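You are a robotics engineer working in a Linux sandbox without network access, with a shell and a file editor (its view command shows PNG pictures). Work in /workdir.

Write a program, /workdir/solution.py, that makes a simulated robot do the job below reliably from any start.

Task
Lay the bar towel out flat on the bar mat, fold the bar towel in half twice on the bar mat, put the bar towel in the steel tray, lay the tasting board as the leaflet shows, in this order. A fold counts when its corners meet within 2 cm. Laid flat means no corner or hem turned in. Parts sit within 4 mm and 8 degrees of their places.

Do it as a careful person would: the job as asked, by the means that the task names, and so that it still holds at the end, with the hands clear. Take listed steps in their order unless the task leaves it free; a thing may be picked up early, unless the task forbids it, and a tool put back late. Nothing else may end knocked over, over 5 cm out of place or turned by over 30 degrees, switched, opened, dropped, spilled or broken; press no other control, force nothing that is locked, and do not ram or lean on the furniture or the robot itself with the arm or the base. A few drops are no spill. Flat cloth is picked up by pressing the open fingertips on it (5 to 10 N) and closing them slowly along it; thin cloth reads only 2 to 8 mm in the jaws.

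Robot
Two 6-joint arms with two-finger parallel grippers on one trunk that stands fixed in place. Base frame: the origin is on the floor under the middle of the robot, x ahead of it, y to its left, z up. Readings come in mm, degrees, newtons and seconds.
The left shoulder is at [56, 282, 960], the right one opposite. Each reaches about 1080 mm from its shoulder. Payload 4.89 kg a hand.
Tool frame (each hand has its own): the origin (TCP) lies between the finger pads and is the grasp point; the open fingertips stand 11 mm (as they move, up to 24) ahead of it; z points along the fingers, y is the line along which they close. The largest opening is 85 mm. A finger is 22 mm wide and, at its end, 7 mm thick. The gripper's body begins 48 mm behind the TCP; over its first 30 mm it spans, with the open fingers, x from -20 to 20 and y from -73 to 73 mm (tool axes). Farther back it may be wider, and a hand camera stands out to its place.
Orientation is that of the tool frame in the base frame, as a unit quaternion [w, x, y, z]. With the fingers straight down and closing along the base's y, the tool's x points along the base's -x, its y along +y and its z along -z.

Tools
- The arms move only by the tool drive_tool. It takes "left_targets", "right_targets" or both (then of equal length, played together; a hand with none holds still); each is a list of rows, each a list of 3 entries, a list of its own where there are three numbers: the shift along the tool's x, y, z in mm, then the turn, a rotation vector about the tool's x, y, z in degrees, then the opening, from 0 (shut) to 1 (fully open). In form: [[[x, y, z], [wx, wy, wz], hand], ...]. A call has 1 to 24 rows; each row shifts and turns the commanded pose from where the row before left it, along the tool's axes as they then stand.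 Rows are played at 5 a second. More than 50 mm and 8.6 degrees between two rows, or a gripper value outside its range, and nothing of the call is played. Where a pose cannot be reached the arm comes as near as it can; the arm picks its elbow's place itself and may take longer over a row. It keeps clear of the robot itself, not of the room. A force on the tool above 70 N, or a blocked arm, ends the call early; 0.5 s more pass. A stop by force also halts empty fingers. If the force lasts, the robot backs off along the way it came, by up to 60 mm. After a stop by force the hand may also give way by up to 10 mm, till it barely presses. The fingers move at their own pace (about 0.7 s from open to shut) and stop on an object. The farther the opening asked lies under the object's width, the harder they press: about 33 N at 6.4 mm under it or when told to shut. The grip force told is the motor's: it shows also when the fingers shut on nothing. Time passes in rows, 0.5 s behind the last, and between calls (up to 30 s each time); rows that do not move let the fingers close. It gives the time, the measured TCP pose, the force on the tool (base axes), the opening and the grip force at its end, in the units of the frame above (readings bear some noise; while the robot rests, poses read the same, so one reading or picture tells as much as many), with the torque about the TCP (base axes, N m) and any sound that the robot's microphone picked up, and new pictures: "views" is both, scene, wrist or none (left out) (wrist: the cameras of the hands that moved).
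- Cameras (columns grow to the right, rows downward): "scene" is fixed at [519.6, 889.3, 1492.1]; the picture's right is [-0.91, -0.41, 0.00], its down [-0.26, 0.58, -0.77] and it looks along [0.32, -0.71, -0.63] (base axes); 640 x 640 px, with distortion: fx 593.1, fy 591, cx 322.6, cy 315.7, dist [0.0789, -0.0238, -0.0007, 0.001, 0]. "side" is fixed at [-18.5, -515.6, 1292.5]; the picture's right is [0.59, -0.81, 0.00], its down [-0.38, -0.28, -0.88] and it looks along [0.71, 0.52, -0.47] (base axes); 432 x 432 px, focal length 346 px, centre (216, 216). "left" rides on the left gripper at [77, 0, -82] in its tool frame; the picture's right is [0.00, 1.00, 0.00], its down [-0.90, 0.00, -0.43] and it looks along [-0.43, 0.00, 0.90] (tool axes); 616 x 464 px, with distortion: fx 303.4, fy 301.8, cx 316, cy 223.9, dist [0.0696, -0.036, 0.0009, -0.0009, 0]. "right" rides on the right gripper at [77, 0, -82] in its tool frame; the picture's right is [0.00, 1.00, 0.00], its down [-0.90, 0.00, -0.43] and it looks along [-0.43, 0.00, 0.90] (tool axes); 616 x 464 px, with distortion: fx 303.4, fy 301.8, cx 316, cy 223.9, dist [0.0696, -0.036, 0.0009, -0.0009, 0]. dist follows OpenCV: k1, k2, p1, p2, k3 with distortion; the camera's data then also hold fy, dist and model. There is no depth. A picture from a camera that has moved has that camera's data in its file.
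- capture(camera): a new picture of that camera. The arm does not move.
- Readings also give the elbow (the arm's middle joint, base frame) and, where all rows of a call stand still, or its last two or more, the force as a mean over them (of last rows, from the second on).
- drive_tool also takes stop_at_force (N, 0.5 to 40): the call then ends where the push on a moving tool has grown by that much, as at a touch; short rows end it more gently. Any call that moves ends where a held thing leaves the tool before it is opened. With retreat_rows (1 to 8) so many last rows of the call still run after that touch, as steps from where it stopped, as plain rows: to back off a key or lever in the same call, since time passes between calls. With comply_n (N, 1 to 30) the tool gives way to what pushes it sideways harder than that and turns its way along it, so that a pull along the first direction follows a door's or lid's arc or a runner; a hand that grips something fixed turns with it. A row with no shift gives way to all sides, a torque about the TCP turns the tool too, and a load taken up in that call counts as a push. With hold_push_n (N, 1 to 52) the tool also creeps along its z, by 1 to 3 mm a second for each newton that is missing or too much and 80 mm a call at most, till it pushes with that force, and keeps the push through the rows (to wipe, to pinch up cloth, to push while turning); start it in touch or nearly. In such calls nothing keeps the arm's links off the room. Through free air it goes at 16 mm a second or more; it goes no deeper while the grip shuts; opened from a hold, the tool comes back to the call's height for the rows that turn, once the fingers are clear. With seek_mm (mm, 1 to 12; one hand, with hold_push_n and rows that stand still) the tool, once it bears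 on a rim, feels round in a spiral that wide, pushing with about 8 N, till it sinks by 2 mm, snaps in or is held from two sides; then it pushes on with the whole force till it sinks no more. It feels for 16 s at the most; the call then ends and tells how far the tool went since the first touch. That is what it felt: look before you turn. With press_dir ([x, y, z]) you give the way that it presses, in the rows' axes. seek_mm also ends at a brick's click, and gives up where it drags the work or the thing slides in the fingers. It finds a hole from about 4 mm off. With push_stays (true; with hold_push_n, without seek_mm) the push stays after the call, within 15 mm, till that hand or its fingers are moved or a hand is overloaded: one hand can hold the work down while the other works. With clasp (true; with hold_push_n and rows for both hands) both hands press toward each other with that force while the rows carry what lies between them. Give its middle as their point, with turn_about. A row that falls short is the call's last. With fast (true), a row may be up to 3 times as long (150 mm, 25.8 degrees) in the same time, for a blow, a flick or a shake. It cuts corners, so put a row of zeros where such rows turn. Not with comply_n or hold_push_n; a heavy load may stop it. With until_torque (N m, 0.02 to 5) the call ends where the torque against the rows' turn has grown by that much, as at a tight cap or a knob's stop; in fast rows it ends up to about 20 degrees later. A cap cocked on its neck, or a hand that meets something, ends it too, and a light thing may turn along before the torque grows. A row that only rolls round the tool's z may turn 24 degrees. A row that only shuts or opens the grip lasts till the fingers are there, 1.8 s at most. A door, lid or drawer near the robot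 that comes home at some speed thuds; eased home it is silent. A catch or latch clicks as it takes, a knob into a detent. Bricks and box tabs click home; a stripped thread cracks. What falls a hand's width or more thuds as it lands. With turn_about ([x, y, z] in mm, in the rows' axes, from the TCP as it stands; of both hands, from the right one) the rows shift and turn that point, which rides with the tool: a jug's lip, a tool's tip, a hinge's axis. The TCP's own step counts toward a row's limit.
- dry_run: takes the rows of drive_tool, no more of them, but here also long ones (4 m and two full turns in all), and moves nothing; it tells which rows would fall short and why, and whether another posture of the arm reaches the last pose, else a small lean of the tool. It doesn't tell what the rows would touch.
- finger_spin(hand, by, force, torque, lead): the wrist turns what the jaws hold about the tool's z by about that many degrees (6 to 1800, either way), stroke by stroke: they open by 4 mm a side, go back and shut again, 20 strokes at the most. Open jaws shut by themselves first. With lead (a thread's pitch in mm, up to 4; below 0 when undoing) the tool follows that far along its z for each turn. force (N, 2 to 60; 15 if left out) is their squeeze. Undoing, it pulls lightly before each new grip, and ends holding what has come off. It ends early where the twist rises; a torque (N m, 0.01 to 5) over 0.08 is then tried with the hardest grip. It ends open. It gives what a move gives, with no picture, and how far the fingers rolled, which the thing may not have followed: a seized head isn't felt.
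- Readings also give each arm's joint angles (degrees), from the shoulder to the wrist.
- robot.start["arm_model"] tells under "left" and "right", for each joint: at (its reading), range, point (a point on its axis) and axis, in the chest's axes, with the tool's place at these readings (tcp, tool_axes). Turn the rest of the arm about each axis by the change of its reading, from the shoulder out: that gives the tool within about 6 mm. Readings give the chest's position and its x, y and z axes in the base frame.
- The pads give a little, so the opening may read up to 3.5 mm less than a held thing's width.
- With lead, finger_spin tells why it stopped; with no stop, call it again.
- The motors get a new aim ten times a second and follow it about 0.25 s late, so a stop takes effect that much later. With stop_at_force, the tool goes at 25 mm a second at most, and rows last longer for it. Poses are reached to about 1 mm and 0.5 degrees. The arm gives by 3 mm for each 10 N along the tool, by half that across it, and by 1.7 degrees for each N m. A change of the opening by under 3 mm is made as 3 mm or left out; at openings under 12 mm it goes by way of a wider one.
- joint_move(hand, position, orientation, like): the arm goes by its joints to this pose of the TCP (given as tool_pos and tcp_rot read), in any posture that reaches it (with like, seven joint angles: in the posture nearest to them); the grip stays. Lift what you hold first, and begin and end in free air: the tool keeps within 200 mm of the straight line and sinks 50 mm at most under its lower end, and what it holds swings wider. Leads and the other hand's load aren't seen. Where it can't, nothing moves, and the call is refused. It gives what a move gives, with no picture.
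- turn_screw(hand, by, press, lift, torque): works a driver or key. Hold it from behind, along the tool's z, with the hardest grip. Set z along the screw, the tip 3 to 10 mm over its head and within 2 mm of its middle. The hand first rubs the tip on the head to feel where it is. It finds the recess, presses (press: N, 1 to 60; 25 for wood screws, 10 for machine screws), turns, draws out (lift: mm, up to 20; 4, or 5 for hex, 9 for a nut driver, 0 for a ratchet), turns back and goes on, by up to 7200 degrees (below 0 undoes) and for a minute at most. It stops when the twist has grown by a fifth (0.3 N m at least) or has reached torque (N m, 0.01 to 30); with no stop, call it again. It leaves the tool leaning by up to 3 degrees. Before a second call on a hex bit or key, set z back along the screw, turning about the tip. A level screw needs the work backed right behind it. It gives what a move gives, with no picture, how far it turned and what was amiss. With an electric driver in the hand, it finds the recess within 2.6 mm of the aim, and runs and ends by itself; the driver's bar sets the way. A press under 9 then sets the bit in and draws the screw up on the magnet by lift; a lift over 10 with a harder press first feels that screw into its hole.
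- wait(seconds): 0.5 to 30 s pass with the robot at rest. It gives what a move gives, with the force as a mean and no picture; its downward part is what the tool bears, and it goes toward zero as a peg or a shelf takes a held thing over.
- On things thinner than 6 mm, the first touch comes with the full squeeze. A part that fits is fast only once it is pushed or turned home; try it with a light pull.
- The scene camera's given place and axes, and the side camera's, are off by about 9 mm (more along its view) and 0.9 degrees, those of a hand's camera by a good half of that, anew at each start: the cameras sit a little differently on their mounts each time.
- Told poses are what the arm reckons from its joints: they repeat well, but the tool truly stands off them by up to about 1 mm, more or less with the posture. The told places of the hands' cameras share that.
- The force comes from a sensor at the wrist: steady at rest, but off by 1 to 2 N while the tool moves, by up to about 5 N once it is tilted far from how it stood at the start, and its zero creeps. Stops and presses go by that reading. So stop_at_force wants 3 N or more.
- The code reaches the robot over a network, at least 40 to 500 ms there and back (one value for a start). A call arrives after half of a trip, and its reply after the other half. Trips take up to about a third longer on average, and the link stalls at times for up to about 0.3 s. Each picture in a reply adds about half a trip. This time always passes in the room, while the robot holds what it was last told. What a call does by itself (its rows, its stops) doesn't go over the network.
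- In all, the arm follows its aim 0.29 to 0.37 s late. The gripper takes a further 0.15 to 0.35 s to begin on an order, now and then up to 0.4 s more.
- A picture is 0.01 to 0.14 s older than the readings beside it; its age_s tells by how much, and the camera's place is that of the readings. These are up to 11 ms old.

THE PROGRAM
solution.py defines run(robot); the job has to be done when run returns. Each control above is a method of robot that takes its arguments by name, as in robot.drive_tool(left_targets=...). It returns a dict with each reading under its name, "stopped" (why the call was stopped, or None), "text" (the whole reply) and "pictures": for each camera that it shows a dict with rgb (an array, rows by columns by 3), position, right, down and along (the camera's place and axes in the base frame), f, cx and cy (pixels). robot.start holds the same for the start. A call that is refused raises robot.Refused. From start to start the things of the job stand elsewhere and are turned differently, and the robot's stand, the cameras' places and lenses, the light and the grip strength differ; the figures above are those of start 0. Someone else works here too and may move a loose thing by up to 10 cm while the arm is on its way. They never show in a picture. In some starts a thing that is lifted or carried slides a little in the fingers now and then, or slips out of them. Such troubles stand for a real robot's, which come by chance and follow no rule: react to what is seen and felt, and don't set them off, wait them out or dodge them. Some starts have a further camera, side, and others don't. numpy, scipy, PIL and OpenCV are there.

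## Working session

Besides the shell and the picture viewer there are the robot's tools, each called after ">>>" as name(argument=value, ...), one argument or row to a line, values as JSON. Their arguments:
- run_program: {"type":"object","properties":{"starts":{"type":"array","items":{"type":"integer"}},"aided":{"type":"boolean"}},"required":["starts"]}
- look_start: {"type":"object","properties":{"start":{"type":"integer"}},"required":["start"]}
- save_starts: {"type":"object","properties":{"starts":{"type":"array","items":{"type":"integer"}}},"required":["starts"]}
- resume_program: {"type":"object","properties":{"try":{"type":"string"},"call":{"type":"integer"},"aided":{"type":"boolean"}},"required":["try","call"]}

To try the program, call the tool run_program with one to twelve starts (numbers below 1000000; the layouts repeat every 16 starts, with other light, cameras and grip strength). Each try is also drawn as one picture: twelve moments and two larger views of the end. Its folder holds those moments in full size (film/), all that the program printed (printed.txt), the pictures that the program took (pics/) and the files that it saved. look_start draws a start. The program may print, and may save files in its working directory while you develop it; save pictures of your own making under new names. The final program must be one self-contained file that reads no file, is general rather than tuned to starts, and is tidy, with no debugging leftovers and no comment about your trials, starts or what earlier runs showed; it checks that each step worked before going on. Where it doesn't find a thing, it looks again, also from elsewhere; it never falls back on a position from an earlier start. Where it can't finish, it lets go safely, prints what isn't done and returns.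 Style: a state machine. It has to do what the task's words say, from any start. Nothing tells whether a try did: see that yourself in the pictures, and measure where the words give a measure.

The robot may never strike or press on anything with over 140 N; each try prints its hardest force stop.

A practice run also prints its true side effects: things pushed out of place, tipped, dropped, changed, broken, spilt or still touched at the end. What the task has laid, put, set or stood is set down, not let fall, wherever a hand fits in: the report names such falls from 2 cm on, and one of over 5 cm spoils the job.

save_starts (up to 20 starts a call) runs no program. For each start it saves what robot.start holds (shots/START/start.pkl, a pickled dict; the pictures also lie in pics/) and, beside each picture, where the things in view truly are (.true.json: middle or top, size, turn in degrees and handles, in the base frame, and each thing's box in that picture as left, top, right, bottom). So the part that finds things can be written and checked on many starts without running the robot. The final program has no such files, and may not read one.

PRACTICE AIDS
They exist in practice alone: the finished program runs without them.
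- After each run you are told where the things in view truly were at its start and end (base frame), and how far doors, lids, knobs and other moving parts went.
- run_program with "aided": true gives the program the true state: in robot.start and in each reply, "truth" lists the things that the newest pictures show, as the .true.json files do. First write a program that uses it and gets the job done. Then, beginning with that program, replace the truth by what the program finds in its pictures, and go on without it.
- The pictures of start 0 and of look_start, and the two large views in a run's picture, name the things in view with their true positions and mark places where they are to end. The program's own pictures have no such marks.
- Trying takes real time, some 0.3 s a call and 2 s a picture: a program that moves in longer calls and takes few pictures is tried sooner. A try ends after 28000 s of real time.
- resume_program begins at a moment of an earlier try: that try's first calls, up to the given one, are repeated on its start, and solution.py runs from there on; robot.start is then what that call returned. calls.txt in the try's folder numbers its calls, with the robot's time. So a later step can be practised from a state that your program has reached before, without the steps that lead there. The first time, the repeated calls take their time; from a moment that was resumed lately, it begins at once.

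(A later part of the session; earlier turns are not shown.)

```bash
cd /workdir; cat src/h_fold.py
```

```text
# ---------------------------------------------------------------- folding the towel

HALVED, QUARTERED = vec(TOWEL_SIZE[1], TOWEL_SIZE[0] / 2), TOWEL_SIZE[::-1] / 2
OVERHANG = 13.0         # so much of the doubled towel is laid over the table's edge, to be taken by its faces


def facing(box, angle):
    """The same box, with the side that is nearest to a heading as its first."""
    quarters = round(wrap(angle - box.angle) / 90)
    return Box(box.middle, wrap(box.angle + 90 * quarters), box.size[::-1] if quarters % 2 else box.size, box.z)


def neatly_folded(towel, size, angle):
    """The towel's rectangle, if it has about this size and no layer stands out beyond it; or None."""
    if not towel.found:
        return None
    box, share = fit_box(towel.outline)
    box = facing(box, angle)
    extent = np.ptp(box.local(towel.outline), axis=0)
    gaps = [np.linalg.norm(towel.outline - corner, axis=1).min() for corner in box.corners()]
    note('NEAT?', box.middle, round(box.angle, 1), box.size, round(share * 100), extent, np.round(gaps))
    snapshot(towel)
    return box if share > 0.82 and (box.size > size - (24, 12)).all() and (extent < size + (14, 7)).all() else None


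class Folding(Flattening):
    table_edge = None       # how far ahead of the mat's middle the table begins (below zero)

    def feel_table_edge(self):
        arms, mat = self.arms, self.mat
        for back in (70, 140):
            start = over_mat(mat, -mat.size[0] / 2 - back, 60, 0)
            arms.move({"left": [To(start + (0, 0, 90), hand_axes(mat.angle), 0), To(start + (0, 0, 10))],
                       "right": To(over_mat(mat, -200, -330, 300), hand_axes(mat.angle))})
            free = arms.move({"left": To(start - (0, 0, 16), step=5)}, stop_at_force=5)
            if free and not arms.move({"left": To(by=vec(mat.axes[0] * (back - 5), 0), step=4)}, stop_at_force=5):
                self.table_edge = mat.local(arms.tip("left"))[0] + FINGER_WIDTH / 2
                arms.move({"left": [To(by=vec(-mat.axes[0] * 15, 0)), To(by=(0, 0, 120))]})
                return
            self.rise(["left"])
        raise Trouble("the table's edge was not felt")

    def fold_first(self, box):
        """Lift the towel along its middle line, so that both halves hang, and lay it down doubled."""
        mat, edge = self.mat, self.table_edge
        box = facing(box, wrap(box.angle + (0 if box.size[0] > box.size[1] else 90) - 45, 180) + 45)
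        stance = self.eased(Stance(box.middle, box.angle, box.size[1] - PAR['in1'], flip=(0, 180)), 170)
        if not stance or not self.come_over(stance, PAR['gap1']):
            return False
        if not self.pinch(stance):
            self.let_go()
            return False
        hang = box.size[0] / 2 - PAR['pleat']
        end = Stance(mat.world((edge - PAR['oh'] + box.size[1] / 2, -80)), mat.angle + 90, stance.span,
                     tilt=30, flip=stance.flip)
        lifted, start = stance.but(up=hang + 20), end.but(hang + 85, up=hang + 20, tilt=0)
        laid = self.carry(self.at(lifted, step=20), *(self.near(lifted.blend(start, k / 3), step=30) for k in (1, 2, 3)),
                          To(rows=3), self.near(end.but(hang + 70, up=hang - 5, tilt=5), step=12),
                          self.near(end.but(hang + 15, up=hang - 22, tilt=15), step=15),
                          self.near(end.but(hang / 2, up=hang / 2), step=15), self.near(end.but(up=14), step=15))
        self.let_go() if laid else self.put_down()
        return laid

    def lower_tip(self, stance, gap, **pace):
        """Waypoints that put the pads' ends of the lower, open fingers where the stance has the shut fingertips."""
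        shift = toward(stance.tilt) * gap / 2 + toward(stance.tilt - 90) * tip_retreat(gap)
        return self.at(stance.but(shift[0], up=stance.up + shift[1]), gap=gap, **pace)

    def shut_from_above(self, held, hands=HANDS):
        """Shut the grips while their lower fingers stay where they are. True if all hold."""
        self.both(self.lower_tip(held, 40, rows=3), self.lower_tip(held, 14, rows=3), To(), self.lower_tip(held, 7),
                  hands=hands)
        return self.clamp(hands, lift=0)

    def take_faces(self, box):
        """Take all layers by their faces at the end that overhangs the table; gives the stance, or None."""
        near = box.world((-box.size[0] / 2, 0))
        held = Stance(near, box.angle, box.size[1] - PAR['inf'], PAR['upf'], (7, 7), PAR['tiltf'])
        held = held.but(self.table_edge - self.mat.local(near)[0])
        note('depth', length(held.middle - near))
        self.flip = held.flip
        self.both(self.lower_tip(held.but(-50, up=115), 64))
        for room in (4, 9):
            below = held.but(-room - 2.5 * abs(wrap(box.angle - self.mat.angle)) / 2, up=-37)
            self.both(self.lower_tip(below.but(-35), 64), To(), self.lower_tip(below, 64, step=12), To())
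            if self.both(self.lower_tip(below.but(up=-21), 64, step=5), self.lower_tip(below.but(-3, up=held.up), 64, step=5),
                         stop_at_force=12):
                self.both(self.lower_tip(held, 64, step=4), To())
                snapshot(None)
                if self.shut_from_above(held):
                    snapshot(None)
                    return held
                break
        self.both(To(gap=50, by=(0, 0, 20 * (self.arms.gap["left"] < 50)), rows=3), To(rows=2),
                  To(by=vec(-45 * self.mat.axes[0], 0), step=15), To(by=(0, 0, 170)))
        return None

    def fold_second(self, box):
        """Take both layers by their faces at the overhanging end, lay them on the far end and brush them down."""
        far = box.world((box.size[0] / 2, 0))
        beyond = self.mat.local(far)[0] - (self.table_edge - PAR['oh'] + HALVED[0] + 1)
        far -= 0.75 * np.clip(beyond, -6, 6) * toward(box.angle)    # the hands laid it more exactly than it is seen
        box = Box(far - HALVED[0] / 2 * toward(box.angle), box.angle, vec(HALVED[0], box.size[1]))
        held = self.take_faces(box)
        if not held:
            return False
        reach = -box.local(held.middle)[0]
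        middle = held.but(reach, span=held.span - 2)
        arc = [middle.but(-reach * math.cos(a) + PAR['over'] * a / math.pi, up=8 + PAR['upl'] * a / math.pi + 0.85 * reach * math.sin(a),
                          tilt=np.interp(a, (0, math.pi / 2, math.pi), (held.tilt, 10, -PAR['phi'])))
               for a in np.radians(np.arange(22.5, 181, 22.5))]
        laid = self.carry(*(self.near(stance, step=15) for stance in arc), To())
        note('laid', self.arms.tip('left'))
        snapshot(None)
        end = arc[-1].but(tilt=0)
        self.both(To(gap=20, rows=2), To(rows=2), self.near(end.but(PAR['b1'], up=PAR['brush'] + 2), gap=70, rows=5), To(rows=2),
                  self.near(end.but(PAR['b2'], up=PAR['brush']), step=10), To(by=(0, 0, 70)))
        return laid

    def scoop(self, hand, fold):
        """Work a lower finger under the middle of the fold, nip the fold and raise it. True if it holds."""
        arms = self.arms
        ready = fold.but(-14, up=13, span=PAR['sspan'], splay=(18, 18), tilt=PAR['stilt'])
        self.one(hand, self.lower_tip(ready.but(-10, up=60), 80), self.lower_tip(ready, 80, step=15), To(rows=2))
        self.one(hand, To(rows=6), To(by=vec(toward(fold.angle) * PAR['push'], 0), step=4),
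                 hold_push_n=max(arms.force(hand)[2] + 3, 1), press_dir=(-arms.axes(hand)[2]).tolist())
        held = ready.but(PAR['push'] + PAR['sadv'], up=PAR['sup'])
        self.one(hand, self.lower_tip(held.but(-PAR['sadv'] / 2, up=(8 + held.up) / 2), 80, step=4), self.lower_tip(held, 80, step=4))
        if not self.shut_from_above(held, [hand]):
            return False
        note('nip')
        return self.one(hand, self.at(fold.but(PAR['fwd'], up=PAR['lift'], span=ready.span, splay=ready.splay), step=8))

    def take_under(self, hand, held, slide):
        """Slide a lower finger under the raised fold, then outward along it, and shut that grip. True if it holds."""
        low = held.but(up=9)
        beside = low.but(span=held.span - 2 * slide)
        ready = beside.but(-PAR['deep'] - 25)
        ok = self.one(hand, self.lower_tip(ready.but(-20, up=70), 80), self.lower_tip(ready, 80, step=20), To(),
                      self.lower_tip(beside, 80, step=10), self.lower_tip(low, 80, step=10),
                      self.lower_tip(held, 80, step=6), To())
        snapshot(None)
        ok = ok and self.shut_from_above(held, [hand])
        note('under', hand)
        return ok

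    def take_fold(self, box, tries):
        """Take all layers by their faces at the closed near end; gives the stance, or None."""
        fold = Stance(box.world((-box.size[0] / 2, 0)), box.angle, box.size[1] - PAR['ins'], splay=PAR['splay'], tilt=58)
        held = fold.but(PAR['deep'], up=9)
        lifter = PAR['lifter']
        other = OTHER[lifter]
        self.flip = held.flip
        self.one(other, self.at(held.but(-110, up=120, span=held.span + 60)))
        if not (self.scoop(lifter, fold) and self.take_under(other, held.but(up=PAR['up1']), PAR['slide1'])):
            return None
        self.one(lifter, To(by=(0, 0, -PAR['down']), step=10), To(gap=40, by=(0, 0, 5), rows=3), To(rows=3),
                 To(by=vec(-55 * toward(held.angle), 0), step=12))
        snapshot(None)
        self.both({other: self.at(held.but(PAR['fwd2'], up=PAR['lift2']), step=10)[other],
                   lifter: self.at(held.but(-80, up=130, tilt=30, span=held.span + 30))[lifter]})
        return held.but(up=PAR['up2']) if self.take_under(lifter, held.but(up=PAR['up2']), PAR['slide']) else None

    def find_tray(self):
        """The inside of the steel tray beside the mat."""
        mat = self.mat
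        area = Box(mat.world((-40, -mat.size[1] / 2 - 160)), mat.angle, vec(300, 240), mat.z - MAT_THICKNESS)
        for spot in ((-30, 0), (40, -70), (-90, 50)):
            matcher = Matcher(self.views_of("right", area.world(spot)), "steel")
            place, score = matcher.search(TRAY, area, 8, np.arange(-42, 43, 6))
            note('tray', place.round(1).tolist(), round(score * 100))
            if score > LIKELY:
                return Box(place[:2], place[3], TRAY_SIZE - 6, mat.z)
        raise Trouble("the steel tray was not found")

    def stow(self, box, tray, tries=0):
        """Take the folded towel by its closed end and draw it over the far rim into the tray."""
        held = self.take_fold(box, tries)
        snapshot(None)
        if not held:
            self.let_go()
            return False
        floor, hang = tray.z - self.mat.z, box.size[0] - PAR['deep'] + PAR['less']
        end = held.but(middle=tray.world((box.size[0] / 2 - hang + 6, 6)), angle=tray.angle, up=floor + 10, tilt=PAR['tilt5'])
        over = end.but(PAR['ahead'], up=floor + hang + 40, tilt=held.tilt)
        laid = self.carry(self.at(held.but(15, up=45), step=12), self.at(held.but(hang - 35, up=over.up), step=15),
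                          self.near(over, step=30), To(rows=2))
        snapshot(None)
        laid = laid and self.carry(self.near(over.but(-5, up=floor + hang - 5), step=12), self.near(end.but(PAR['ahead'] - 35, up=floor + 36), step=10),
                          self.near(end, step=10))
        snapshot(None)
        self.both(self.lower_tip(end, PAR['rgap'], rows=4), To(rows=3), To(by=vec(-tray.axes[0] * PAR['rb'], PAR['ru']), step=8))
        self.rise()
        return laid
```

```bash
cd /workdir; cat src/a_geometry.py src/c_arms.py src/k_job.py src/z_dev.py
```

```text
"""Lay a bar towel flat, fold it twice, put it in the tray, then lay the tasting board.

Everything is found with the two hand cameras. Lengths are mm, angles degrees, forces N.
"""
import itertools
import math
from collections import Counter
from dataclasses import dataclass, replace
from enum import Enum
from functools import cached_property

import cv2
import numpy as np
from scipy.ndimage import gaussian_filter1d, map_coordinates
from scipy.optimize import least_squares
from scipy.spatial.transform import Rotation

HANDS = ("left", "right")
SIDE = {"left": 1, "right": -1}
OTHER = {"left": "right", "right": "left"}


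class Trouble(Exception):
    """A step cannot be finished."""


# ---------------------------------------------------------------- geometry

def vec(*parts):
    return np.hstack(parts).astype(float)


def length(v):
    return float(np.linalg.norm(v))


def unit(v):
    return np.asarray(v, float) / max(length(v), 1e-9)


def heading(v):
    return math.degrees(math.atan2(v[1], v[0]))


def toward(angle):
    return vec(math.cos(math.radians(angle)), math.sin(math.radians(angle)))


def left_of(v):
    return vec(-v[1], v[0])


def wrap(angle, period=360):
    return (angle + period / 2) % period - period / 2


def turn(axis, angle):
    return Rotation.from_rotvec(unit(axis) * math.radians(angle)).as_matrix()


def hand_axes(yaw=0.0, lean=0.0, way=None):
    """Tool axes for fingers that point down, leaning toward the heading `way`.

    At yaw 0 they close along the base's y and the camera looks ahead; it also leans that way by default.
    """
    ahead = toward(yaw if way is None else way)
    return turn((ahead[1], -ahead[0], 0), lean) @ turn((0, 0, 1), yaw) @ np.diag([-1.0, 1.0, -1.0])


@dataclass
class Box:
    """A level rectangle: its middle, the heading of its first side, both sides, its height."""
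    middle: np.ndarray
    angle: float
    size: np.ndarray
    z: float = 0.0

    @property
    def axes(self):
        return np.array([toward(self.angle), toward(self.angle + 90)])

    def local(self, points):
        return (np.asarray(points)[..., :2] - self.middle) @ self.axes.T

    def world(self, points):
        return self.middle + np.asarray(points, float) @ self.axes

    def corners(self):
        return self.world(np.array([[1, 1], [-1, 1], [-1, -1], [1, -1]]) * self.size / 2)

    def outside(self, points):
        """How far the points lie outside; below zero inside."""
        return (np.abs(self.local(points)) - self.size / 2).max(-1)


def fit_box(points, tolerance=3.0):
    """The rectangle that most of an outline follows, with the share of the outline that does."""
    centre = np.median(points, axis=0)
    best = (-1, None)
    for angle in np.arange(-45, 45, 1.0):
        box = Box(centre, angle, np.zeros(2))
        local = box.local(points)
        votes, limits = 0, []
        for axis, sign in itertools.product((0, 1), (1, -1)):
            counts = np.bincount(np.maximum(sign * local[:, axis], 0).astype(int), minlength=12)
            counts = gaussian_filter1d(np.r_[0, counts[1:]].astype(float), tolerance / 2, mode="constant")
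            votes += counts.max()
            limits.append(sign * (counts.argmax() + 0.5))
        if votes > best[0]:
            high, low = vec(limits[0::2]), vec(limits[1::2])
            best = (votes, vec(box.world((high + low) / 2), angle, high - low))
    fit = least_squares(lambda q: Box(q[:2], q[2], q[3:]).outside(points), best[1],
                        loss="cauchy", f_scale=tolerance / 2)
    return Box(fit.x[:2], fit.x[2], fit.x[3:]), float(np.mean(np.abs(fit.fun) < tolerance))


# ---------------------------------------------------------------- arms

TIP = 24.0              # the shut fingertips stand this far ahead of the TCP
WIDEST = 85.0
FINGER_WIDTH = 22.0
WRIST = 266.0           # the wrist lies this far behind the fingertips
UPPER_ARM, FOREARM, WRIST_OFFSET, WRIST_LINK = 425.0, 392.0, 134.0, 100.0
WRIST_BEND = 267.0      # the most that the wrist bends up from the forearm, with a margin
ROWS_A_CALL = 24


def tip_retreat(gap):
    """How far the fingertips draw back as the grip opens."""
    return 13 * (gap / WIDEST) ** 2


@dataclass
class To:
    """A waypoint for a hand's fingertips; what is left out stays as it is."""
    tip: np.ndarray = None
    axes: np.ndarray = None
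    gap: float = None
    by: tuple = (0, 0, 0)
    rows: int = 1
    step: float = 45.0


class Arms:
    def __init__(self, robot):
        self.robot = robot
        self.reply = robot.start
        self.gap = {hand: min(robot.start[hand + "_opening"], WIDEST) for hand in HANDS}
        self.mounts = {hand: np.zeros(6) for hand in HANDS}
        self.balance = {hand: 1.0 for hand in HANDS}
        chest, chest_axes = vec(robot.start["chest position"]), np.array(robot.start["chest axes"])
        self.shoulder = {}
        for hand in HANDS:
            joints = chest + np.array(robot.start["arm_model"][hand]["point"]) @ chest_axes
            self.shoulder[hand] = vec(joints[0, :2], joints[1, 2])

    def axes(self, hand):
        w, x, y, z = self.reply[hand + "_tcp_rot"]
        return Rotation.from_quat([x, y, z, w]).as_matrix()

    def tip(self, hand):
        return vec(self.reply[hand + "_tool_pos"]) + TIP * self.axes(hand)[:, 2]

    def opening(self, hand):
        return self.reply[hand + "_opening"]

    def force(self, hand):
        return vec(self.reply[hand + "_ft_force"])

    def holds(self, hand):
        return self.gap[hand] < self.opening(hand) - 0.6

    def wrist(self, hand, tip, axes):
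        """The wrist's place, the axis of its bend, and the level line square to the arm that points inward."""
        place = vec(tip) - WRIST * axes[:, 2]
        span = (place - self.shoulder[hand])[:2]
        skew = math.degrees(math.asin(min(WRIST_OFFSET / length(span), 1)))
        inward = vec(toward(heading(span) + SIDE[hand] * (skew - 90)), 0)
        return place, SIDE[hand] * unit(np.cross(inward, axes[:, 2])), inward

    def roll(self, hand, tip, axes):
        """How far the last joint is turned from the middle of its range."""
        bend = self.wrist(hand, tip, axes)[1] @ axes
        return -heading((-bend[0], bend[1]))

    def links(self, hand, tip, axes):
        """Balls (middles, radii) that cover the arm and its hand in this pose, or None if it is out of reach."""
        shoulder, up = self.shoulder[hand], vec(0, 0, 1)
        wrist, bend, inward = self.wrist(hand, tip, axes)
        knuckle = wrist - WRIST_LINK * bend
        end = knuckle - WRIST_OFFSET * inward
        distance = length(end - shoulder)
        if distance > UPPER_ARM + FOREARM - 8 or length((wrist - shoulder)[:2]) < 2 * WRIST_OFFSET:
            return None
        along = (distance ** 2 + UPPER_ARM ** 2 - FOREARM ** 2) / (2 * distance)
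        line = (end - shoulder) / distance
        elbow = shoulder + along * line + math.sqrt(UPPER_ARM ** 2 - along ** 2) * unit(up - line * line[2])
        outward = SIDE[hand] * np.cross(up, inward)
        forearm = heading(((end - elbow)[2], (end - elbow) @ outward)) % 360
        if forearm + heading((bend @ outward, bend[2])) > WRIST_BEND:
            return None
        palm = vec(tip) - 85 * axes[:, 2]
        parts = [(shoulder + WRIST_OFFSET * inward, elbow + WRIST_OFFSET * inward, 65), (elbow, end, 50),
                 (end, knuckle, 55), (knuckle, wrist, 55), (wrist - 25 * axes[:, 2], palm - 40 * axes[:, 2], 52),
                 (palm - 45 * axes[:, 1], palm + 45 * axes[:, 1], 28), (palm, vec(tip), 22),
                 (palm - 30 * axes[:, 2], palm - 30 * axes[:, 2] + 80 * axes[:, 0], 32)]
        return (np.vstack([np.linspace(a, b, 8) for a, b, _ in parts]), np.repeat([r for _, _, r in parts], 8))

    def reaches(self, hand, tip, axes):
        return self.links(hand, tip, axes) is not None

    def clearance(self, poses):
        """The room left between the two arms at {hand: (tip, axes)}; far below zero if one is out of reach."""
        left, right = (self.links(hand, *poses.get(hand, (self.tip(hand), self.axes(hand)))) for hand in HANDS)
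        if left is None or right is None:
            return -1000.0
        return float((np.linalg.norm(left[0][:, None] - right[0], axis=2) - left[1][:, None] - right[1]).min())

    def leaning(self, hand, tip, yaw=0.0, least=0.0):
        """Axes at this yaw that lean just enough to reach the tip, with both fingertips level; or None."""
        outward = toward(yaw) @ (vec(tip) - self.shoulder[hand])[:2]
        for lean in np.arange(least, 36, 3.0):
            axes = hand_axes(yaw, math.copysign(lean, outward))
            if self.reaches(hand, tip, axes):
                return axes
        return None

    def rows_for(self, paths):
        """The rows that take each hand through its waypoints, all hands in step, and the TCP's place after each."""
        state = {hand: (self.tip(hand), self.axes(hand), self.gap[hand]) for hand in paths}
        rows, places = {hand: [] for hand in paths}, {hand: [] for hand in paths}
        for waypoints in itertools.zip_longest(*paths.values(), fillvalue=To()):
            count, legs = 1, {}
            for hand, goal in zip(paths, waypoints):
                tip, axes, gap = state[hand]
                state[hand] = ((tip if goal.tip is None else vec(goal.tip)) + goal.by,
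                               axes if goal.axes is None else goal.axes, gap if goal.gap is None else goal.gap)
                shift = state[hand][0] - tip - TIP * (state[hand][1] - axes)[:, 2]
                spin = Rotation.from_matrix(axes.T @ state[hand][1]).as_rotvec(degrees=True)
                roll = self.roll(hand, *state[hand][:2]) - self.roll(hand, tip, axes)
                if abs(roll) > 120 and length(spin) > 120 and roll * (axes @ spin)[2] < 0:
                    spin *= 1 - 360 / length(spin)
                legs[hand] = (tip - TIP * axes[:, 2], axes, gap, shift, spin)
                count = max(count, goal.rows, math.ceil(length(shift) / goal.step), math.ceil(length(spin) / 8.4))
            for (hand, (place, axes, gap, shift, spin)), i in itertools.product(legs.items(), range(count)):
                now = axes @ Rotation.from_rotvec(spin * i / count, degrees=True).as_matrix()
                opening = (gap + (state[hand][2] - gap) * (i + 1) / count) / WIDEST
                rows[hand].append([(shift @ now / count).tolist(), (spin / count).tolist(),
                                   float(np.clip(opening, 0, 1))])
                places[hand].append(place + shift * (i + 1) / count)
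        return rows, places

    def move(self, paths, look=False, **options):
        """Play {hand: waypoints}. True unless the move was stopped or fell short."""
        rows, places = self.rows_for({hand: [way] if isinstance(way, To) else way for hand, way in paths.items()})
        total = len(next(iter(rows.values())))
        for first in range(0, total, ROWS_A_CALL):
            last = min(first + ROWS_A_CALL, total)
            part = {hand + "_targets": rows[hand][first:last] for hand in rows}
            self.reply = self.robot.drive_tool(views="wrist" if look and last == total else "none", **part, **options)
            for hand in rows:
                self.gap[hand] = rows[hand][last - 1][2] * WIDEST
            off = max(length(self.reply[hand + "_tool_pos"] - places[hand][last - 1]) for hand in rows)
            if self.reply["stopped"] or (off > 10 and "hold_push_n" not in options):
                return False
        return True

    def picture(self, hand):
        shown = self.reply.get("pictures") or {}
        return shown[hand] if hand in shown else self.robot.capture(camera=hand)["pictures"][hand]

    def view(self, hand):
        return View(self.picture(hand), self.mounts[hand], self.balance[hand])

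    def look(self, poses):
        """Take empty hands to {hand: (tip, axes)}, open them and give their views."""
        for _ in range(3):
            if self.move({hand: [To(tip, axes, WIDEST), To()] for hand, (tip, axes) in poses.items()}, look=True):
                break
        return [self.view(hand) for hand in poses]




# ---------------------------------------------------------------- the job

class State(Enum):
    SURVEY = "find the bar mat"
    FLATTEN = "lay the bar towel flat on the bar mat"
    FIRST_FOLD = "fold the bar towel in half"
    SECOND_FOLD = "fold the bar towel in half again"
    STOW = "put the bar towel in the steel tray"
    LEAFLET = "find the tasting board and read the leaflet"
    GLASSES = "seat the taster glasses"
    BLOCKS = "seat the name blocks"
    DONE = "done"


MOST_VISITS = 8


class Job:
    """The state machine. Each state's method does that step, looks whether it worked and gives the next state."""

    def __init__(self, robot):
        self.arms = Arms(robot)
        self.state = State.SURVEY
        self.visits = Counter()
        self.cloth = self.laying = self.towel = None

    def step(self):
        self.visits[self.state] += 1
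        if self.visits[self.state] > MOST_VISITS:
            raise Trouble(f"too many tries to {self.state.value}")
        self.state = getattr(self, self.state.name.lower())()

    def survey(self):
        mat = survey(self.arms)
        self.cloth, self.laying = Folding(self.arms, mat), Laying(self.arms, mat)
        self.cloth.feel_table_edge()
        return State.FLATTEN

    def flatten(self):
        self.towel = self.cloth.flatten()
        return State.FIRST_FOLD

    def first_fold(self):
        self.cloth.fold_first(self.towel)
        self.towel = neatly_folded(self.cloth.see(), HALVED, self.cloth.mat.angle)
        return State.SECOND_FOLD if self.towel else State.FLATTEN

    def second_fold(self):
        self.cloth.fold_second(self.towel)
        self.towel = neatly_folded(self.cloth.see(10), QUARTERED, self.cloth.mat.angle)
        return State.STOW if self.towel else State.FLATTEN

    def stow(self):
        tray = self.cloth.find_tray()
        self.cloth.stow(self.towel, tray, self.visits[State.STOW] - 1)
        stowed = neatly_folded(self.cloth.see_closely("right", tray.middle, 10), QUARTERED, tray.angle)
        if stowed and tray.outside(stowed.corners()).max() < 0:
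            return State.LEAFLET
        self.towel = neatly_folded(self.cloth.see(10), QUARTERED, self.cloth.mat.angle)
        return State.STOW if self.towel and self.cloth.mat.outside(self.towel.corners()).max() < 0 else State.FLATTEN

    def leaflet(self):
        self.cloth.park("right")
        self.laying.find_board()
        self.laying.read_leaflet()
        return State.GLASSES

    def glasses(self):
        self.laying.lay(GLASSES)
        return State.BLOCKS if self.laying.check_seats(GLASSES) else State.GLASSES

    def blocks(self):
        self.laying.lay(BLOCKS)
        return State.DONE if self.laying.check_seats(BLOCKS) else State.BLOCKS

    def clear_hands(self):
        """Set down whatever a hand still holds, open it and raise it."""
        arms = self.arms
        for hand in HANDS:
            if arms.holds(hand):
                arms.move({hand: To(by=(0, 0, -450), step=5)}, stop_at_force=4)
                arms.move({hand: [To(gap=min(arms.opening(hand) + 15, WIDEST)), To(rows=4)]})
            arms.move({hand: To(by=(0, 0, max(arms.shoulder[hand][2] + 50 - arms.tip(hand)[2], 0)))})


def run(robot):
    job = Job(robot)
    try:
        while job.state is not State.DONE:
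            job.step()
        print("The job is done.")
    except (Trouble, robot.Refused) as trouble:
        steps = list(State)
        print(f"Stopped: {trouble}. Not done:", "; ".join(step.value for step in steps[steps.index(job.state):-1]))
    job.clear_hands()


def note(*a): pass
def snapshot(t): pass
def remedy(w,t): return False
```

```bash
cd /workdir; cat src/d_towel_sight.py src/e_survey.py src/g_flatten.py; cat dev/full.py; cat solution.py
```

```text
# ---------------------------------------------------------------- seeing the towel

TOWEL_SIZE = vec(337, 256)


@dataclass
class Corner:
    """A point of the towel's outline at which it turns outward."""
    point: np.ndarray       # where the two sides meet
    tip: np.ndarray         # the nearest point of the cloth
    sides: tuple            # the directions of the two sides, away from it
    index: int              # its place on the outline
    clean: float            # from 0 to 1: how much it looks like a bare, square corner of one layer


class Towel:
    """The towel seen from above: the green that all views agree on."""

    def __init__(self, views, middle, reach, z):
        plans = [Plan(view, middle, reach, z) for view in views]
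        self.plan = plans[0]
        greens = [plan.rgb[..., 1] - (plan.rgb[..., 0] + plan.rgb[..., 2]) / 2 for plan in plans]
        agreed, seen = np.ones(self.plan.seen.shape, bool), np.zeros(self.plan.seen.shape, bool)
        for plan, green in zip(plans, greens):
            surely = opened(greenness(blur(plan.rgb, 1.5)) > 0.55, 4)
            level = blur(green * surely, 5) / np.maximum(blur(surely, 5), 1e-3)
            near = cv2.dilate(surely.astype(np.uint8), disc(8)) > 0
            agreed &= (near & (blur(green, 0.7) > 0.45 * level) & (greenness(blur(plan.rgb, 0.7)) > 0.1)) | surely | ~plan.seen
            seen |= plan.seen
        outline = self.plan.outline(opened(agreed & seen, 1))
        self.found = outline is not None and cv2.contourArea(outline.astype(np.float32)) > 3000
        if not self.found:
            return
        self.mask = cv2.fillPoly(np.zeros(seen.shape, np.uint8), [(outline - self.plan.origin).round().astype(int)], 1)
        self.area = float(self.mask.sum())
        self.middle = self.plan.points[self.mask > 0].mean(0)
        self.whole = not (cv2.dilate(np.pad(self.mask, 1), disc(2)) > 0)[~np.pad(seen, 1)].any()
        self.depth = cv2.distanceTransform(self.mask, cv2.DIST_L2, 5)
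        slopes = [np.hypot(*np.gradient(blur(np.log(plan.rgb[..., 1] + 8), 2))) * plan.seen for plan in plans]
        self.creases = np.max(slopes, 0) * (self.depth > 6)
        self.outline = self.resampled(outline)
        self.corners = self.find_corners()

    @staticmethod
    def resampled(outline):
        """The outline, smoothed, with a point every millimetre."""
        ring = gaussian_filter1d(outline, 1.2, axis=0, mode="wrap")
        ring = np.vstack([ring, ring[:1]])
        run = vec(0, np.cumsum(np.linalg.norm(np.diff(ring, axis=0), axis=1)))
        return np.column_stack([np.interp(np.arange(run[-1]), run, ring[:, axis]) for axis in (0, 1)])

    def find_corners(self):
        ring = self.outline
        before, after = ring - np.roll(ring, 24, 0), np.roll(ring, -24, 0) - ring
        bend = wrap(np.degrees(np.arctan2(after[:, 1], after[:, 0]) - np.arctan2(before[:, 1], before[:, 0])))
        bend = gaussian_filter1d(bend, 2, mode="wrap")
        peaks = (bend > 38) & (bend >= np.max([np.roll(bend, k) for k in range(-22, 23)], 0))
        return [self.corner_at(i) for i in np.flatnonzero(peaks)]

    def corner_at(self, index):
        lines, crooked = [], 0.0
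        for way in (1, -1):
            side = self.outline.take(index + way * np.arange(16, 60), 0, mode="wrap")
            direction = np.linalg.svd(side - side.mean(0))[2][0]
            direction *= np.sign(direction @ (side[-1] - side[0]))
            lines.append((side.mean(0), direction))
            crooked = max(crooked, float(np.std((side - side.mean(0)) @ left_of(direction))))
        (a, u), (b, v) = lines
        angle = (heading(v) - heading(u)) % 360
        tip = point = self.outline[index]
        if 45 < angle < 135:
            meeting = a + u * np.linalg.solve(np.column_stack([u, -v]), b - a)[0]
            if length(meeting - tip) < 25:
                point = meeting
                tip = self.outline[np.linalg.norm(self.outline - point, axis=1).argmin()]
        near = (np.linalg.norm(self.plan.points - tip, axis=2) < 55) & (self.depth > 6)
        creased = np.percentile(self.creases[near], 95) if near.any() else 1.0
        flaws = vec((angle - 90) / 18, crooked / 1.5, length(point - tip) / 9, creased / 0.022)
        return Corner(point, tip, (u, v), index, float(np.exp(-flaws @ flaws / 2)))

    def edge_end(self, corner, way):
        """Where the straight edge ends that leaves a corner counter-clockwise (way 1) or clockwise (-1)."""
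        run = self.outline.take(corner.index + way * np.arange(10, TOWEL_SIZE[0] + 30, dtype=int), 0, mode="wrap")
        run = run - corner.point
        count = 30
        while count < len(run) and np.abs(run[10:count] @ left_of(unit(run[count]))).max() < 4 + count / 40:
            count += 1
        end = corner.point + run[count - 1]
        other = min(self.corners, key=lambda other: length(other.tip - end))
        if other is not corner and length(other.tip - end) < 30:
            return other.point, other.clean
        return corner.point + run[max(count - 30, 0)], 0.0

    def inside(self, points):
        """How far within the outline the points lie."""
        return self.plan.at(self.depth, points)


# ---------------------------------------------------------------- the survey

def over_mat(mat, ahead, left, up):
    return vec(mat.world((ahead, left)), mat.z + up)


def survey(arms):
    """Find the mat, feel its height and set both hand cameras right by its edges."""
    height = arms.shoulder["left"][2]
    mat = None
    for ahead, aside, lean in ((700, 140, 0), (620, 140, 15), (650, 330, 5)):
        views = arms.look({hand: (vec(ahead, SIDE[hand] * aside, height + 140), hand_axes(0, lean)) for hand in HANDS})
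        mat = mat_from_pair(views)
        if mat:
            break
    else:
        raise Trouble("the bar mat was not found")

    pictures = [(hand, view.picture) for hand, view in zip(HANDS, views)]
    for ahead, aside, up, yaw, lean in ((-110, 150, 230, 0, 20), (-20, 150, 240, 70, 0), (-20, 150, 220, -70, 0)):
        views = arms.look({hand: (over_mat(mat, ahead, SIDE[hand] * aside, up), hand_axes(mat.angle + yaw, lean))
                           for hand in HANDS})
        pictures += [(hand, view.picture) for hand, view in zip(HANDS, views)]
    arms.mounts, mat, misfit = calibrate(pictures, mat, touched=False)
    if misfit > 1.0:
        raise Trouble("the pictures of the bar mat do not agree")
    arms.balance = {hand: colour_balance(View(picture, arms.mounts[hand]), mat) for hand, picture in pictures[:2]}

    spots = {hand: over_mat(mat, -90, SIDE[hand] * 110, 0) for hand in HANDS}
    arms.move({hand: [To(spots[hand] + (0, 0, 110), hand_axes(mat.angle), 0), To(spots[hand] + (0, 0, 14))]
               for hand in HANDS})
    for _ in range(4):
        arms.move({hand: To(rows=8) for hand in HANDS}, hold_push_n=5)
        if all(arms.force(hand)[2] > 3.5 for hand in HANDS):
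            mat.z = min(arms.tip(hand)[2] for hand in HANDS)
            arms.mounts, mat, _ = calibrate(pictures, mat, touched=True)
            break
    arms.move({hand: To(by=(0, 0, 120)) for hand in HANDS})
    return mat


def mat_from_pair(views):
    """The mat, with its height from the shift between two views; or None."""
    z = views[0].position[2] - 450
    mats = [find_mat(view, z) for view in views]
    if not all(mats):
        return None
    base = (views[0].position - views[1].position)[:2]
    scale = 1 / (1 - (mats[0].middle - mats[1].middle) @ base / (base @ base))
    middle = np.mean([view.position[:2] + (mat.middle - view.position[:2]) * scale
                      for view, mat in zip(views, mats)], 0)
    if np.abs(mats[0].size / mats[1].size - 1).max() > 0.12 or not 0.6 < scale < 1.5:
        return None
    return Box(middle, (mats[0].angle + mats[1].angle) / 2, (mats[0].size + mats[1].size) / 2 * scale,
               views[0].position[2] - 450 * scale)


# ---------------------------------------------------------------- laying the towel flat

PINCH_GAP = 43.0        # the fingers' opening as they come down on cloth
PINCH_DEPTH = 30.0      # a pinch lies this far within the edge that it lifts
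PINCH_INSET = 13.0      # and this far within the side
DRAW = 70.0


def lies_flat(towel):
    """Whether the outline is the towel's full rectangle, with every corner there and no fold within."""
    box, share = fit_box(towel.outline)
    gaps = [np.linalg.norm(towel.outline - corner, axis=1).min() for corner in box.corners()]
    note('flat?', round(share, 2), np.round(gaps), box.size, round(float(box.outside(towel.outline).min()), 1),
         round(float(np.percentile(towel.creases[towel.depth > 6], 99.8)), 3))
    return (share > 0.8 and max(gaps) < 8.5 and box.outside(towel.outline).min() > -8
            and (np.abs(np.sort(box.size) - np.sort(TOWEL_SIZE)) < 8).all())


def fullness(span):
    """Near one if a span is that of one of the towel's sides."""
    return math.exp(-(np.abs(TOWEL_SIZE - span).min() / 14) ** 2)


def edges_to_lift(towel, longest):
    """Pairs of points by which to lift the towel, the most promising first.

    Best are bare corners at the ends of a full edge. Without any, the two ends of the `longest` line bring some out.
    """
    ring = towel.outline[::5]
    a, b = np.unravel_index(np.linalg.norm(ring[:, None] - ring, axis=2).argmax(), (len(ring),) * 2)
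    edges = [(longest, ring[a], ring[b])]
    for corner, way in itertools.product(towel.corners, (1, -1)):
        trust = (corner.clean + 0.01) ** 0.5
        end, clean = towel.edge_end(corner, way)
        span = length(end - corner.point)
        if span > 140 and clean <= corner.clean:
            whole = fullness(span) * (0.25 + clean ** 0.5)
            edges.append((trust * (0.4 + span / TOWEL_SIZE[0] + whole), corner.point, end))
        for other in towel.corners:
            line = other.tip - corner.point
            if 130 < length(line) < 330 and unit(line) @ corner.sides[way < 0] > 0.85 and length(other.tip - end) > 30:
                edges.append((trust * (0.3 + 0.6 * length(line) / TOWEL_SIZE[0]), corner.point, other.tip))
    return sorted(edges, key=lambda edge: -edge[0])


def pinch_place(towel, nominal, along, inward):
    """The place nearest to the nominal one at which both open fingertips bear on the cloth."""
    shifts = np.array(sorted(itertools.product(range(0, 90, 2), range(-60, 62, 2)), key=length))
    places = nominal + shifts @ np.array([along, inward])
    fingers = [towel.inside(places + a * along + b * inward * (PINCH_GAP / 2 + 2)) for a in (-4, 8) for b in (-1, 1)]
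    return places[(np.min(fingers, 0) > 2).argmax()]


class Flattening(Hands):
    def stance_on(self, a, b, inward):
        """A stance with a hand at each of two points, if possible with the cloth behind it; or None."""
        ahead = heading(-inward)
        for angle in (ahead, wrap(ahead + 180)):
            flips = [(0, 0)] if abs(angle) < 60 else [(0, 180) if angle > 0 else (180, 0), (0, 0)]
            for flip in flips if abs(angle) < 110 else ():
                stance = self.eased(Stance((a + b) / 2, angle, length(b - a), flip=flip), 110)
                if stance and self.eased(stance.but(middle=self.mat.middle, angle=self.mat.angle, up=40)):
                    return stance
        return None

    def fetch(self, towel, tries):
        """Lift the towel near a corner with one hand and draw it out across the mat."""
        arms, mat = self.arms, self.mat
        hand = "left" if mat.local(towel.middle)[1] > 0 else "right"
        side = SIDE[hand]
        towel = self.see_closely(hand, towel.middle)
        if not towel.found:
            return
        tips = [corner.tip for corner in sorted(towel.corners, key=lambda corner: -corner.clean)] + [towel.middle]
        tip = tips[tries % len(tips)]
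        yaw = heading(tip - arms.shoulder[hand][:2])
        along = toward(yaw) * math.copysign(1, toward(yaw) @ (towel.middle - tip))
        place = pinch_place(towel, tip + along * PINCH_INSET, along, left_of(along))
        axes = arms.leaning(hand, vec(place, mat.z + 90), yaw)
        if axes is None or not arms.move({hand: [To(vec(place, mat.z + 90), axes, PINCH_GAP), To()]}):
            return
        arms.move({hand: To(vec(place, mat.z + 8), step=25)})
        arms.move({hand: [To(rows=6), To(gap=14, rows=5)]}, hold_push_n=7)
        if not self.clamp([hand]):
            note('MISS fetch')
            return self.let_go([hand])
        high = over_mat(mat, -40, -side * 130, 410)
        if not arms.move({hand: [To(by=(0, 0, 150), step=30),
                                 To(over_mat(mat, 0, side * 170, 350), hand_axes(mat.angle, 15)),
                                 To(high, hand_axes(mat.angle, 30, mat.angle - side * 40)), To(rows=3),
                                 To(over_mat(mat, -20, side * 50, 150), hand_axes(mat.angle), step=28),
                                 To(over_mat(mat, -20, side * 165, 8), step=28)]}):
            note('LOST fetch')
            return self.put_down()
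        self.let_go([hand])

    def spread(self, towel, a, b):
        """Lift the towel by the edge between two points, stretch it and draw it over the mat.

        Gives the way that it was drawn (1 is away from the robot), 0 if it slipped, None if the edge is out of reach.
        """
        arms, mat = self.arms, self.mat
        along = unit(b - a)
        inward = left_of(along) * math.copysign(1, left_of(along) @ (towel.middle - a))
        a, b = (pinch_place(towel, end + sign * along * PAR['inset'] + inward * PINCH_DEPTH, sign * along, inward)
                for end, sign in ((a, 1), (b, -1)))
        stance = length(b - a) > 105 and self.stance_on(a, b, inward)
        if not stance or not self.come_over(stance, PINCH_GAP):
            return None
        way = -1 if toward(stance.angle) @ inward > 0 else 1
        note('pair', a, b, way)
        if not self.pinch(stance):
            note('MISS')
            self.let_go()
            return 0
        lifted = stance.but(up=110, span=stance.span - 4)
        hanging = Stance(mat.world((-way * 50 - 20, -15)), mat.angle, lifted.span, 310, flip=stance.flip)
        if not self.carry(self.at(lifted, step=30), *(self.near(lifted.blend(hanging, k / 3)) for k in (1, 2, 3))):
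            note('LOST lift')
            self.put_down()
            return 0
        self.both({hand: To(by=vec(mat.axes[1] * SIDE[hand] * (390 - lifted.span) / 2, 0), step=2.5) for hand in HANDS},
                  stop_at_force=3)
        span = length(arms.tip("left") - arms.tip("right")) - 6
        note('taut', stance.span, span + 6)
        depth = TOWEL_SIZE[0] if span < 265 else TOWEL_SIZE[1]
        ahead = way * min(depth / 2 + 25, mat.size[0] / 2 - 5) - max(0, 290 - depth)
        end = Stance(mat.world((ahead - way * PINCH_DEPTH, -20 if span < 320 else -10)), mat.angle, span,
                     flip=stance.flip)
        hang = depth - 2 * PINCH_DEPTH
        if not self.carry(self.near(end.but(-way * (hang + 60), up=hang + 45)), To(rows=3),
                          self.near(end.but(-way * (hang + 20), up=hang - 15), step=20),
                          self.near(end.but(-way * (hang / 2 + 30), up=hang / 2), step=25),
                          self.near(end.but(-way * 45, up=40), step=25),
                          self.near(end.but(way * 8, up=22), step=20), To(), self.near(end.but(up=6), rows=2)):
            note('LOST lay')
            self.put_down()
            return 0
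        self.both(To(gap=30, by=vec(way * mat.axes[0] * 12, 0), rows=3), To(rows=3))
        self.rise()
        return way

    def smooth(self, towel, way):
        """If the towel is open but for its hem, press two bare corners and draw them the given way. True if done."""
        mat = self.mat
        a, b = (max(towel.corners, key=lambda corner: mat.local(corner.tip) @ (way, side)) for side in (0.8, -0.8))
        span = length(a.point - b.point)
        room = mat.size[0] / 2 - 8 - max(way * mat.local(corner.point)[0] for corner in (a, b))
        if min(a.clean, b.clean) < 0.01 or fullness(span) < 0.3 or towel.area < 0.75 * TOWEL_SIZE.prod() or room < 30:
            return False
        start = Stance((a.point + b.point) / 2, wrap(heading(a.point - b.point) - 90), span - 24).but(-way * 4)
        far = self.eased(start.but(max(way, 0) * min(room, DRAW), up=60))
        if not far:
            return False
        start = start.but(splay=far.splay, tilt=far.tilt)
        self.stroke(start, start.but(way * min(room, DRAW), span=start.span + 10), force=6)
        return True

    def stroke(self, start, end, force):
        """Press the shut fingertips on the cloth and draw them from one stance to another."""
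        shifts = {hand: self.poses(end)[hand][0] - tip for hand, (tip, _) in self.poses(start).items()}
        if self.both(self.at(start.but(up=60), gap=0), To(), self.at(start.but(up=start.up + 5), step=25)):
            self.both(To(rows=3), {hand: To(by=shifts[hand], step=8) for hand in HANDS}, To(), hold_push_n=force)
        self.rise()

    def flatten(self):
        """Work the towel until it lies flat on the mat; gives its rectangle."""
        way, best, stalls, fetches, longest = 0, 0.0, 0, 0, 0.38
        for _ in range(100):
            towel = self.see()
            snapshot(towel)
            if not towel.found:
                raise Trouble("the bar towel was not found")
            if self.mat.outside(towel.outline).max() < 0 and lies_flat(towel):
                return fit_box(towel.outline)[0]
            if way and len(towel.corners) > 1 and self.smooth(towel, -way):
                way = 0
                continue
            if remedy(self, towel):
                way = 0
                continue
            stalls = 0 if towel.area > best + 4000 else stalls + 1
            best, way = max(best, towel.area), None
            nearly = towel.area > 0.75 * TOWEL_SIZE.prod()
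            if self.mat.outside(towel.middle) < -40 and stalls < (12 if nearly else 6):
                edges = edges_to_lift(towel, longest)
                if nearly:
                    edges.sort(key=lambda edge: -edge[0] * (0.5 if self.is_near(towel, *edge[1:]) else 1))
                note('edges', *[round(e[0], 2) for e in edges[:4]], 'stalls', stalls)
                skip = sum(edge[0] > 0.6 * edges[0][0] for edge in edges[1:1 + (0, 0, 1, 0, 2, 1)[stalls % 6]])
                for score, a, b in edges[skip:] + edges[:skip]:
                    way = self.spread(towel, a, b)
                    if way is not None:
                        longest = 0.02 if score == longest else 0.25
                        break
            if way is None:
                self.fetch(towel, fetches // 2)
                best, stalls, fetches, longest = 0.0, 0, fetches + 1, 0.38
        raise Trouble("the bar towel would not lie flat")

    def is_near(self, towel, a, b):
        """Whether the edge between two points is the one toward the robot."""
        return unit((a + b) / 2 - towel.middle) @ self.mat.axes[0] < -0.5


from harness import *
def pairs(spy):
    c=np.array(spy.truth['bar towel']['own_corners'])
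    return min((round(max(length((c[0]-c[k])[:2]),length(np.subtract(*[c[j] for j in (1,2,3) if j!=k])[:2]))) for k in (1,2,3)))
def full(robot,cap=3000,board=True,drops=False,setup=None):
    spy=begin(robot); job=Job(spy); rnd=random.Random(START); cur=[None]; puts=[0]
    def tr(n):
        o=spy.truth.get(n); return o and (o['centre'],o['yaw'],o['tilt'])
    def sn(t):
        if isinstance(t,str):
            if t not in ('hover','lying'): spy.capture(camera='left')
            log('  ',t,tr(cur[0]),'tip',job.arms.tip('left').round(1).tolist()); return
        if t is None: log('   at',spy.n,spy.towel()); return
        tray=t.plan.rgb.shape[0]<600
        if job.state is not State.FLATTEN: pickle.dump((job.state.name,t.outline,spy.truth['bar towel']),open(f'outline{N[0]:02d}.pkl','wb'))
        snap(spy,t,job.state.name if job.state is not State.FLATTEN else '',crop=(725,-375) if tray else (780,-10))
        if job.state is State.FIRST_FOLD: log('SPREAD',pairs(spy))
        elif job.state is not State.FLATTEN: log('SPREAD',spread(spy),spread3(spy))
        if time.time()-T0>cap and job.state is State.FLATTEN: raise Trouble('time')
    main.snapshot=sn
    def hook():
        pickle.dump((job.cloth.mat,job.arms.mounts,job.arms.balance),open('cal.pkl','wb')); log('edge',job.cloth.table_edge)
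        w=job.laying; sight=w.sight; put=w.put; arms=job.arms
        dr={rnd.randrange(1,5),rnd.randrange(6,10)} if drops else set()
        def sight2(part,others):
            cur[0]=f'{part.colour} {part.kind.name}'; v=sight(part,others); log('   true',cur[0],tr(cur[0])); return v
        def put2(part,grip,wary):
            puts[0]+=1
            if time.time()-T0>cap+1500: raise Trouble('time')
            if puts[0] not in dr: return put(part,grip,wary)
            f=rnd.uniform(0,1); tip=arms.tip('left')+(0,0,90); goal=grip.at(vec(w.seat(part.kind,part.colour)[:2],w.table+CLEAR,part.kind.yaw))
            w.move(To(tip),To(tip+f*(goal.tip-tip),gap=60)); w.move(To(gap=85),To(rows=6),look=True); log('DROPPED',round(f,2),tr(cur[0])); w.release(65); return False
        w.sight=sight2; w.put=put2
        if setup: setup(job,spy,rnd)
    try:
        job.step(); hook()
        while job.state is not State.DONE:
            log('STATE',job.state.name,f't{spy.t:.0f} #{spy.n} real{time.time()-T0:.0f}')
            if job.state is State.LEAFLET and not board: break
            job.step()
    except Trouble as e: log('TROUBLE',e)
    except Exception: log(traceback.format_exc())
    job.clear_hands()
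    for n in spy.truth:
        if board and ('glass' in n or 'block' in n or 'board' in n or 'tray' in n): log('FINAL',n,tr(n) if 'centre' in spy.truth[n] else spy.truth[n])
    log('END',spy.t,round(time.time()-T0))
import sys
sys.path.insert(0,'/workdir/dev')
from full import *
V=[('R58',dict(lifter='right',tilt5=45)),('L58',dict(lifter='left',tilt5=45))]
def run(robot):
    def setup(job,spy,rnd):
        w=job.cloth; stow=job.stow
        def trials():
            for k in range(3):
                name,v=V[(START+k)%2]; PAR.update(v); log('TRIAL',name,rel(spy))
                if k==2 or time.time()-T0>1200: break
                ok=w.stow(job.towel,Box(w.mat.world((-30,-10)),0,vec(184,234),w.mat.z))
                job.towel=neatly_folded(w.see(10),QUARTERED,w.mat.angle); log('RESULT',ok,rel(spy))
                if not job.towel: raise Trouble('messy')
            nxt=stow(); log('RESULT tray',nxt.name,rel(spy)); raise Trouble('enough')
        job.stow=trials
    full(robot,cap=1150,board=False,setup=setup)
```

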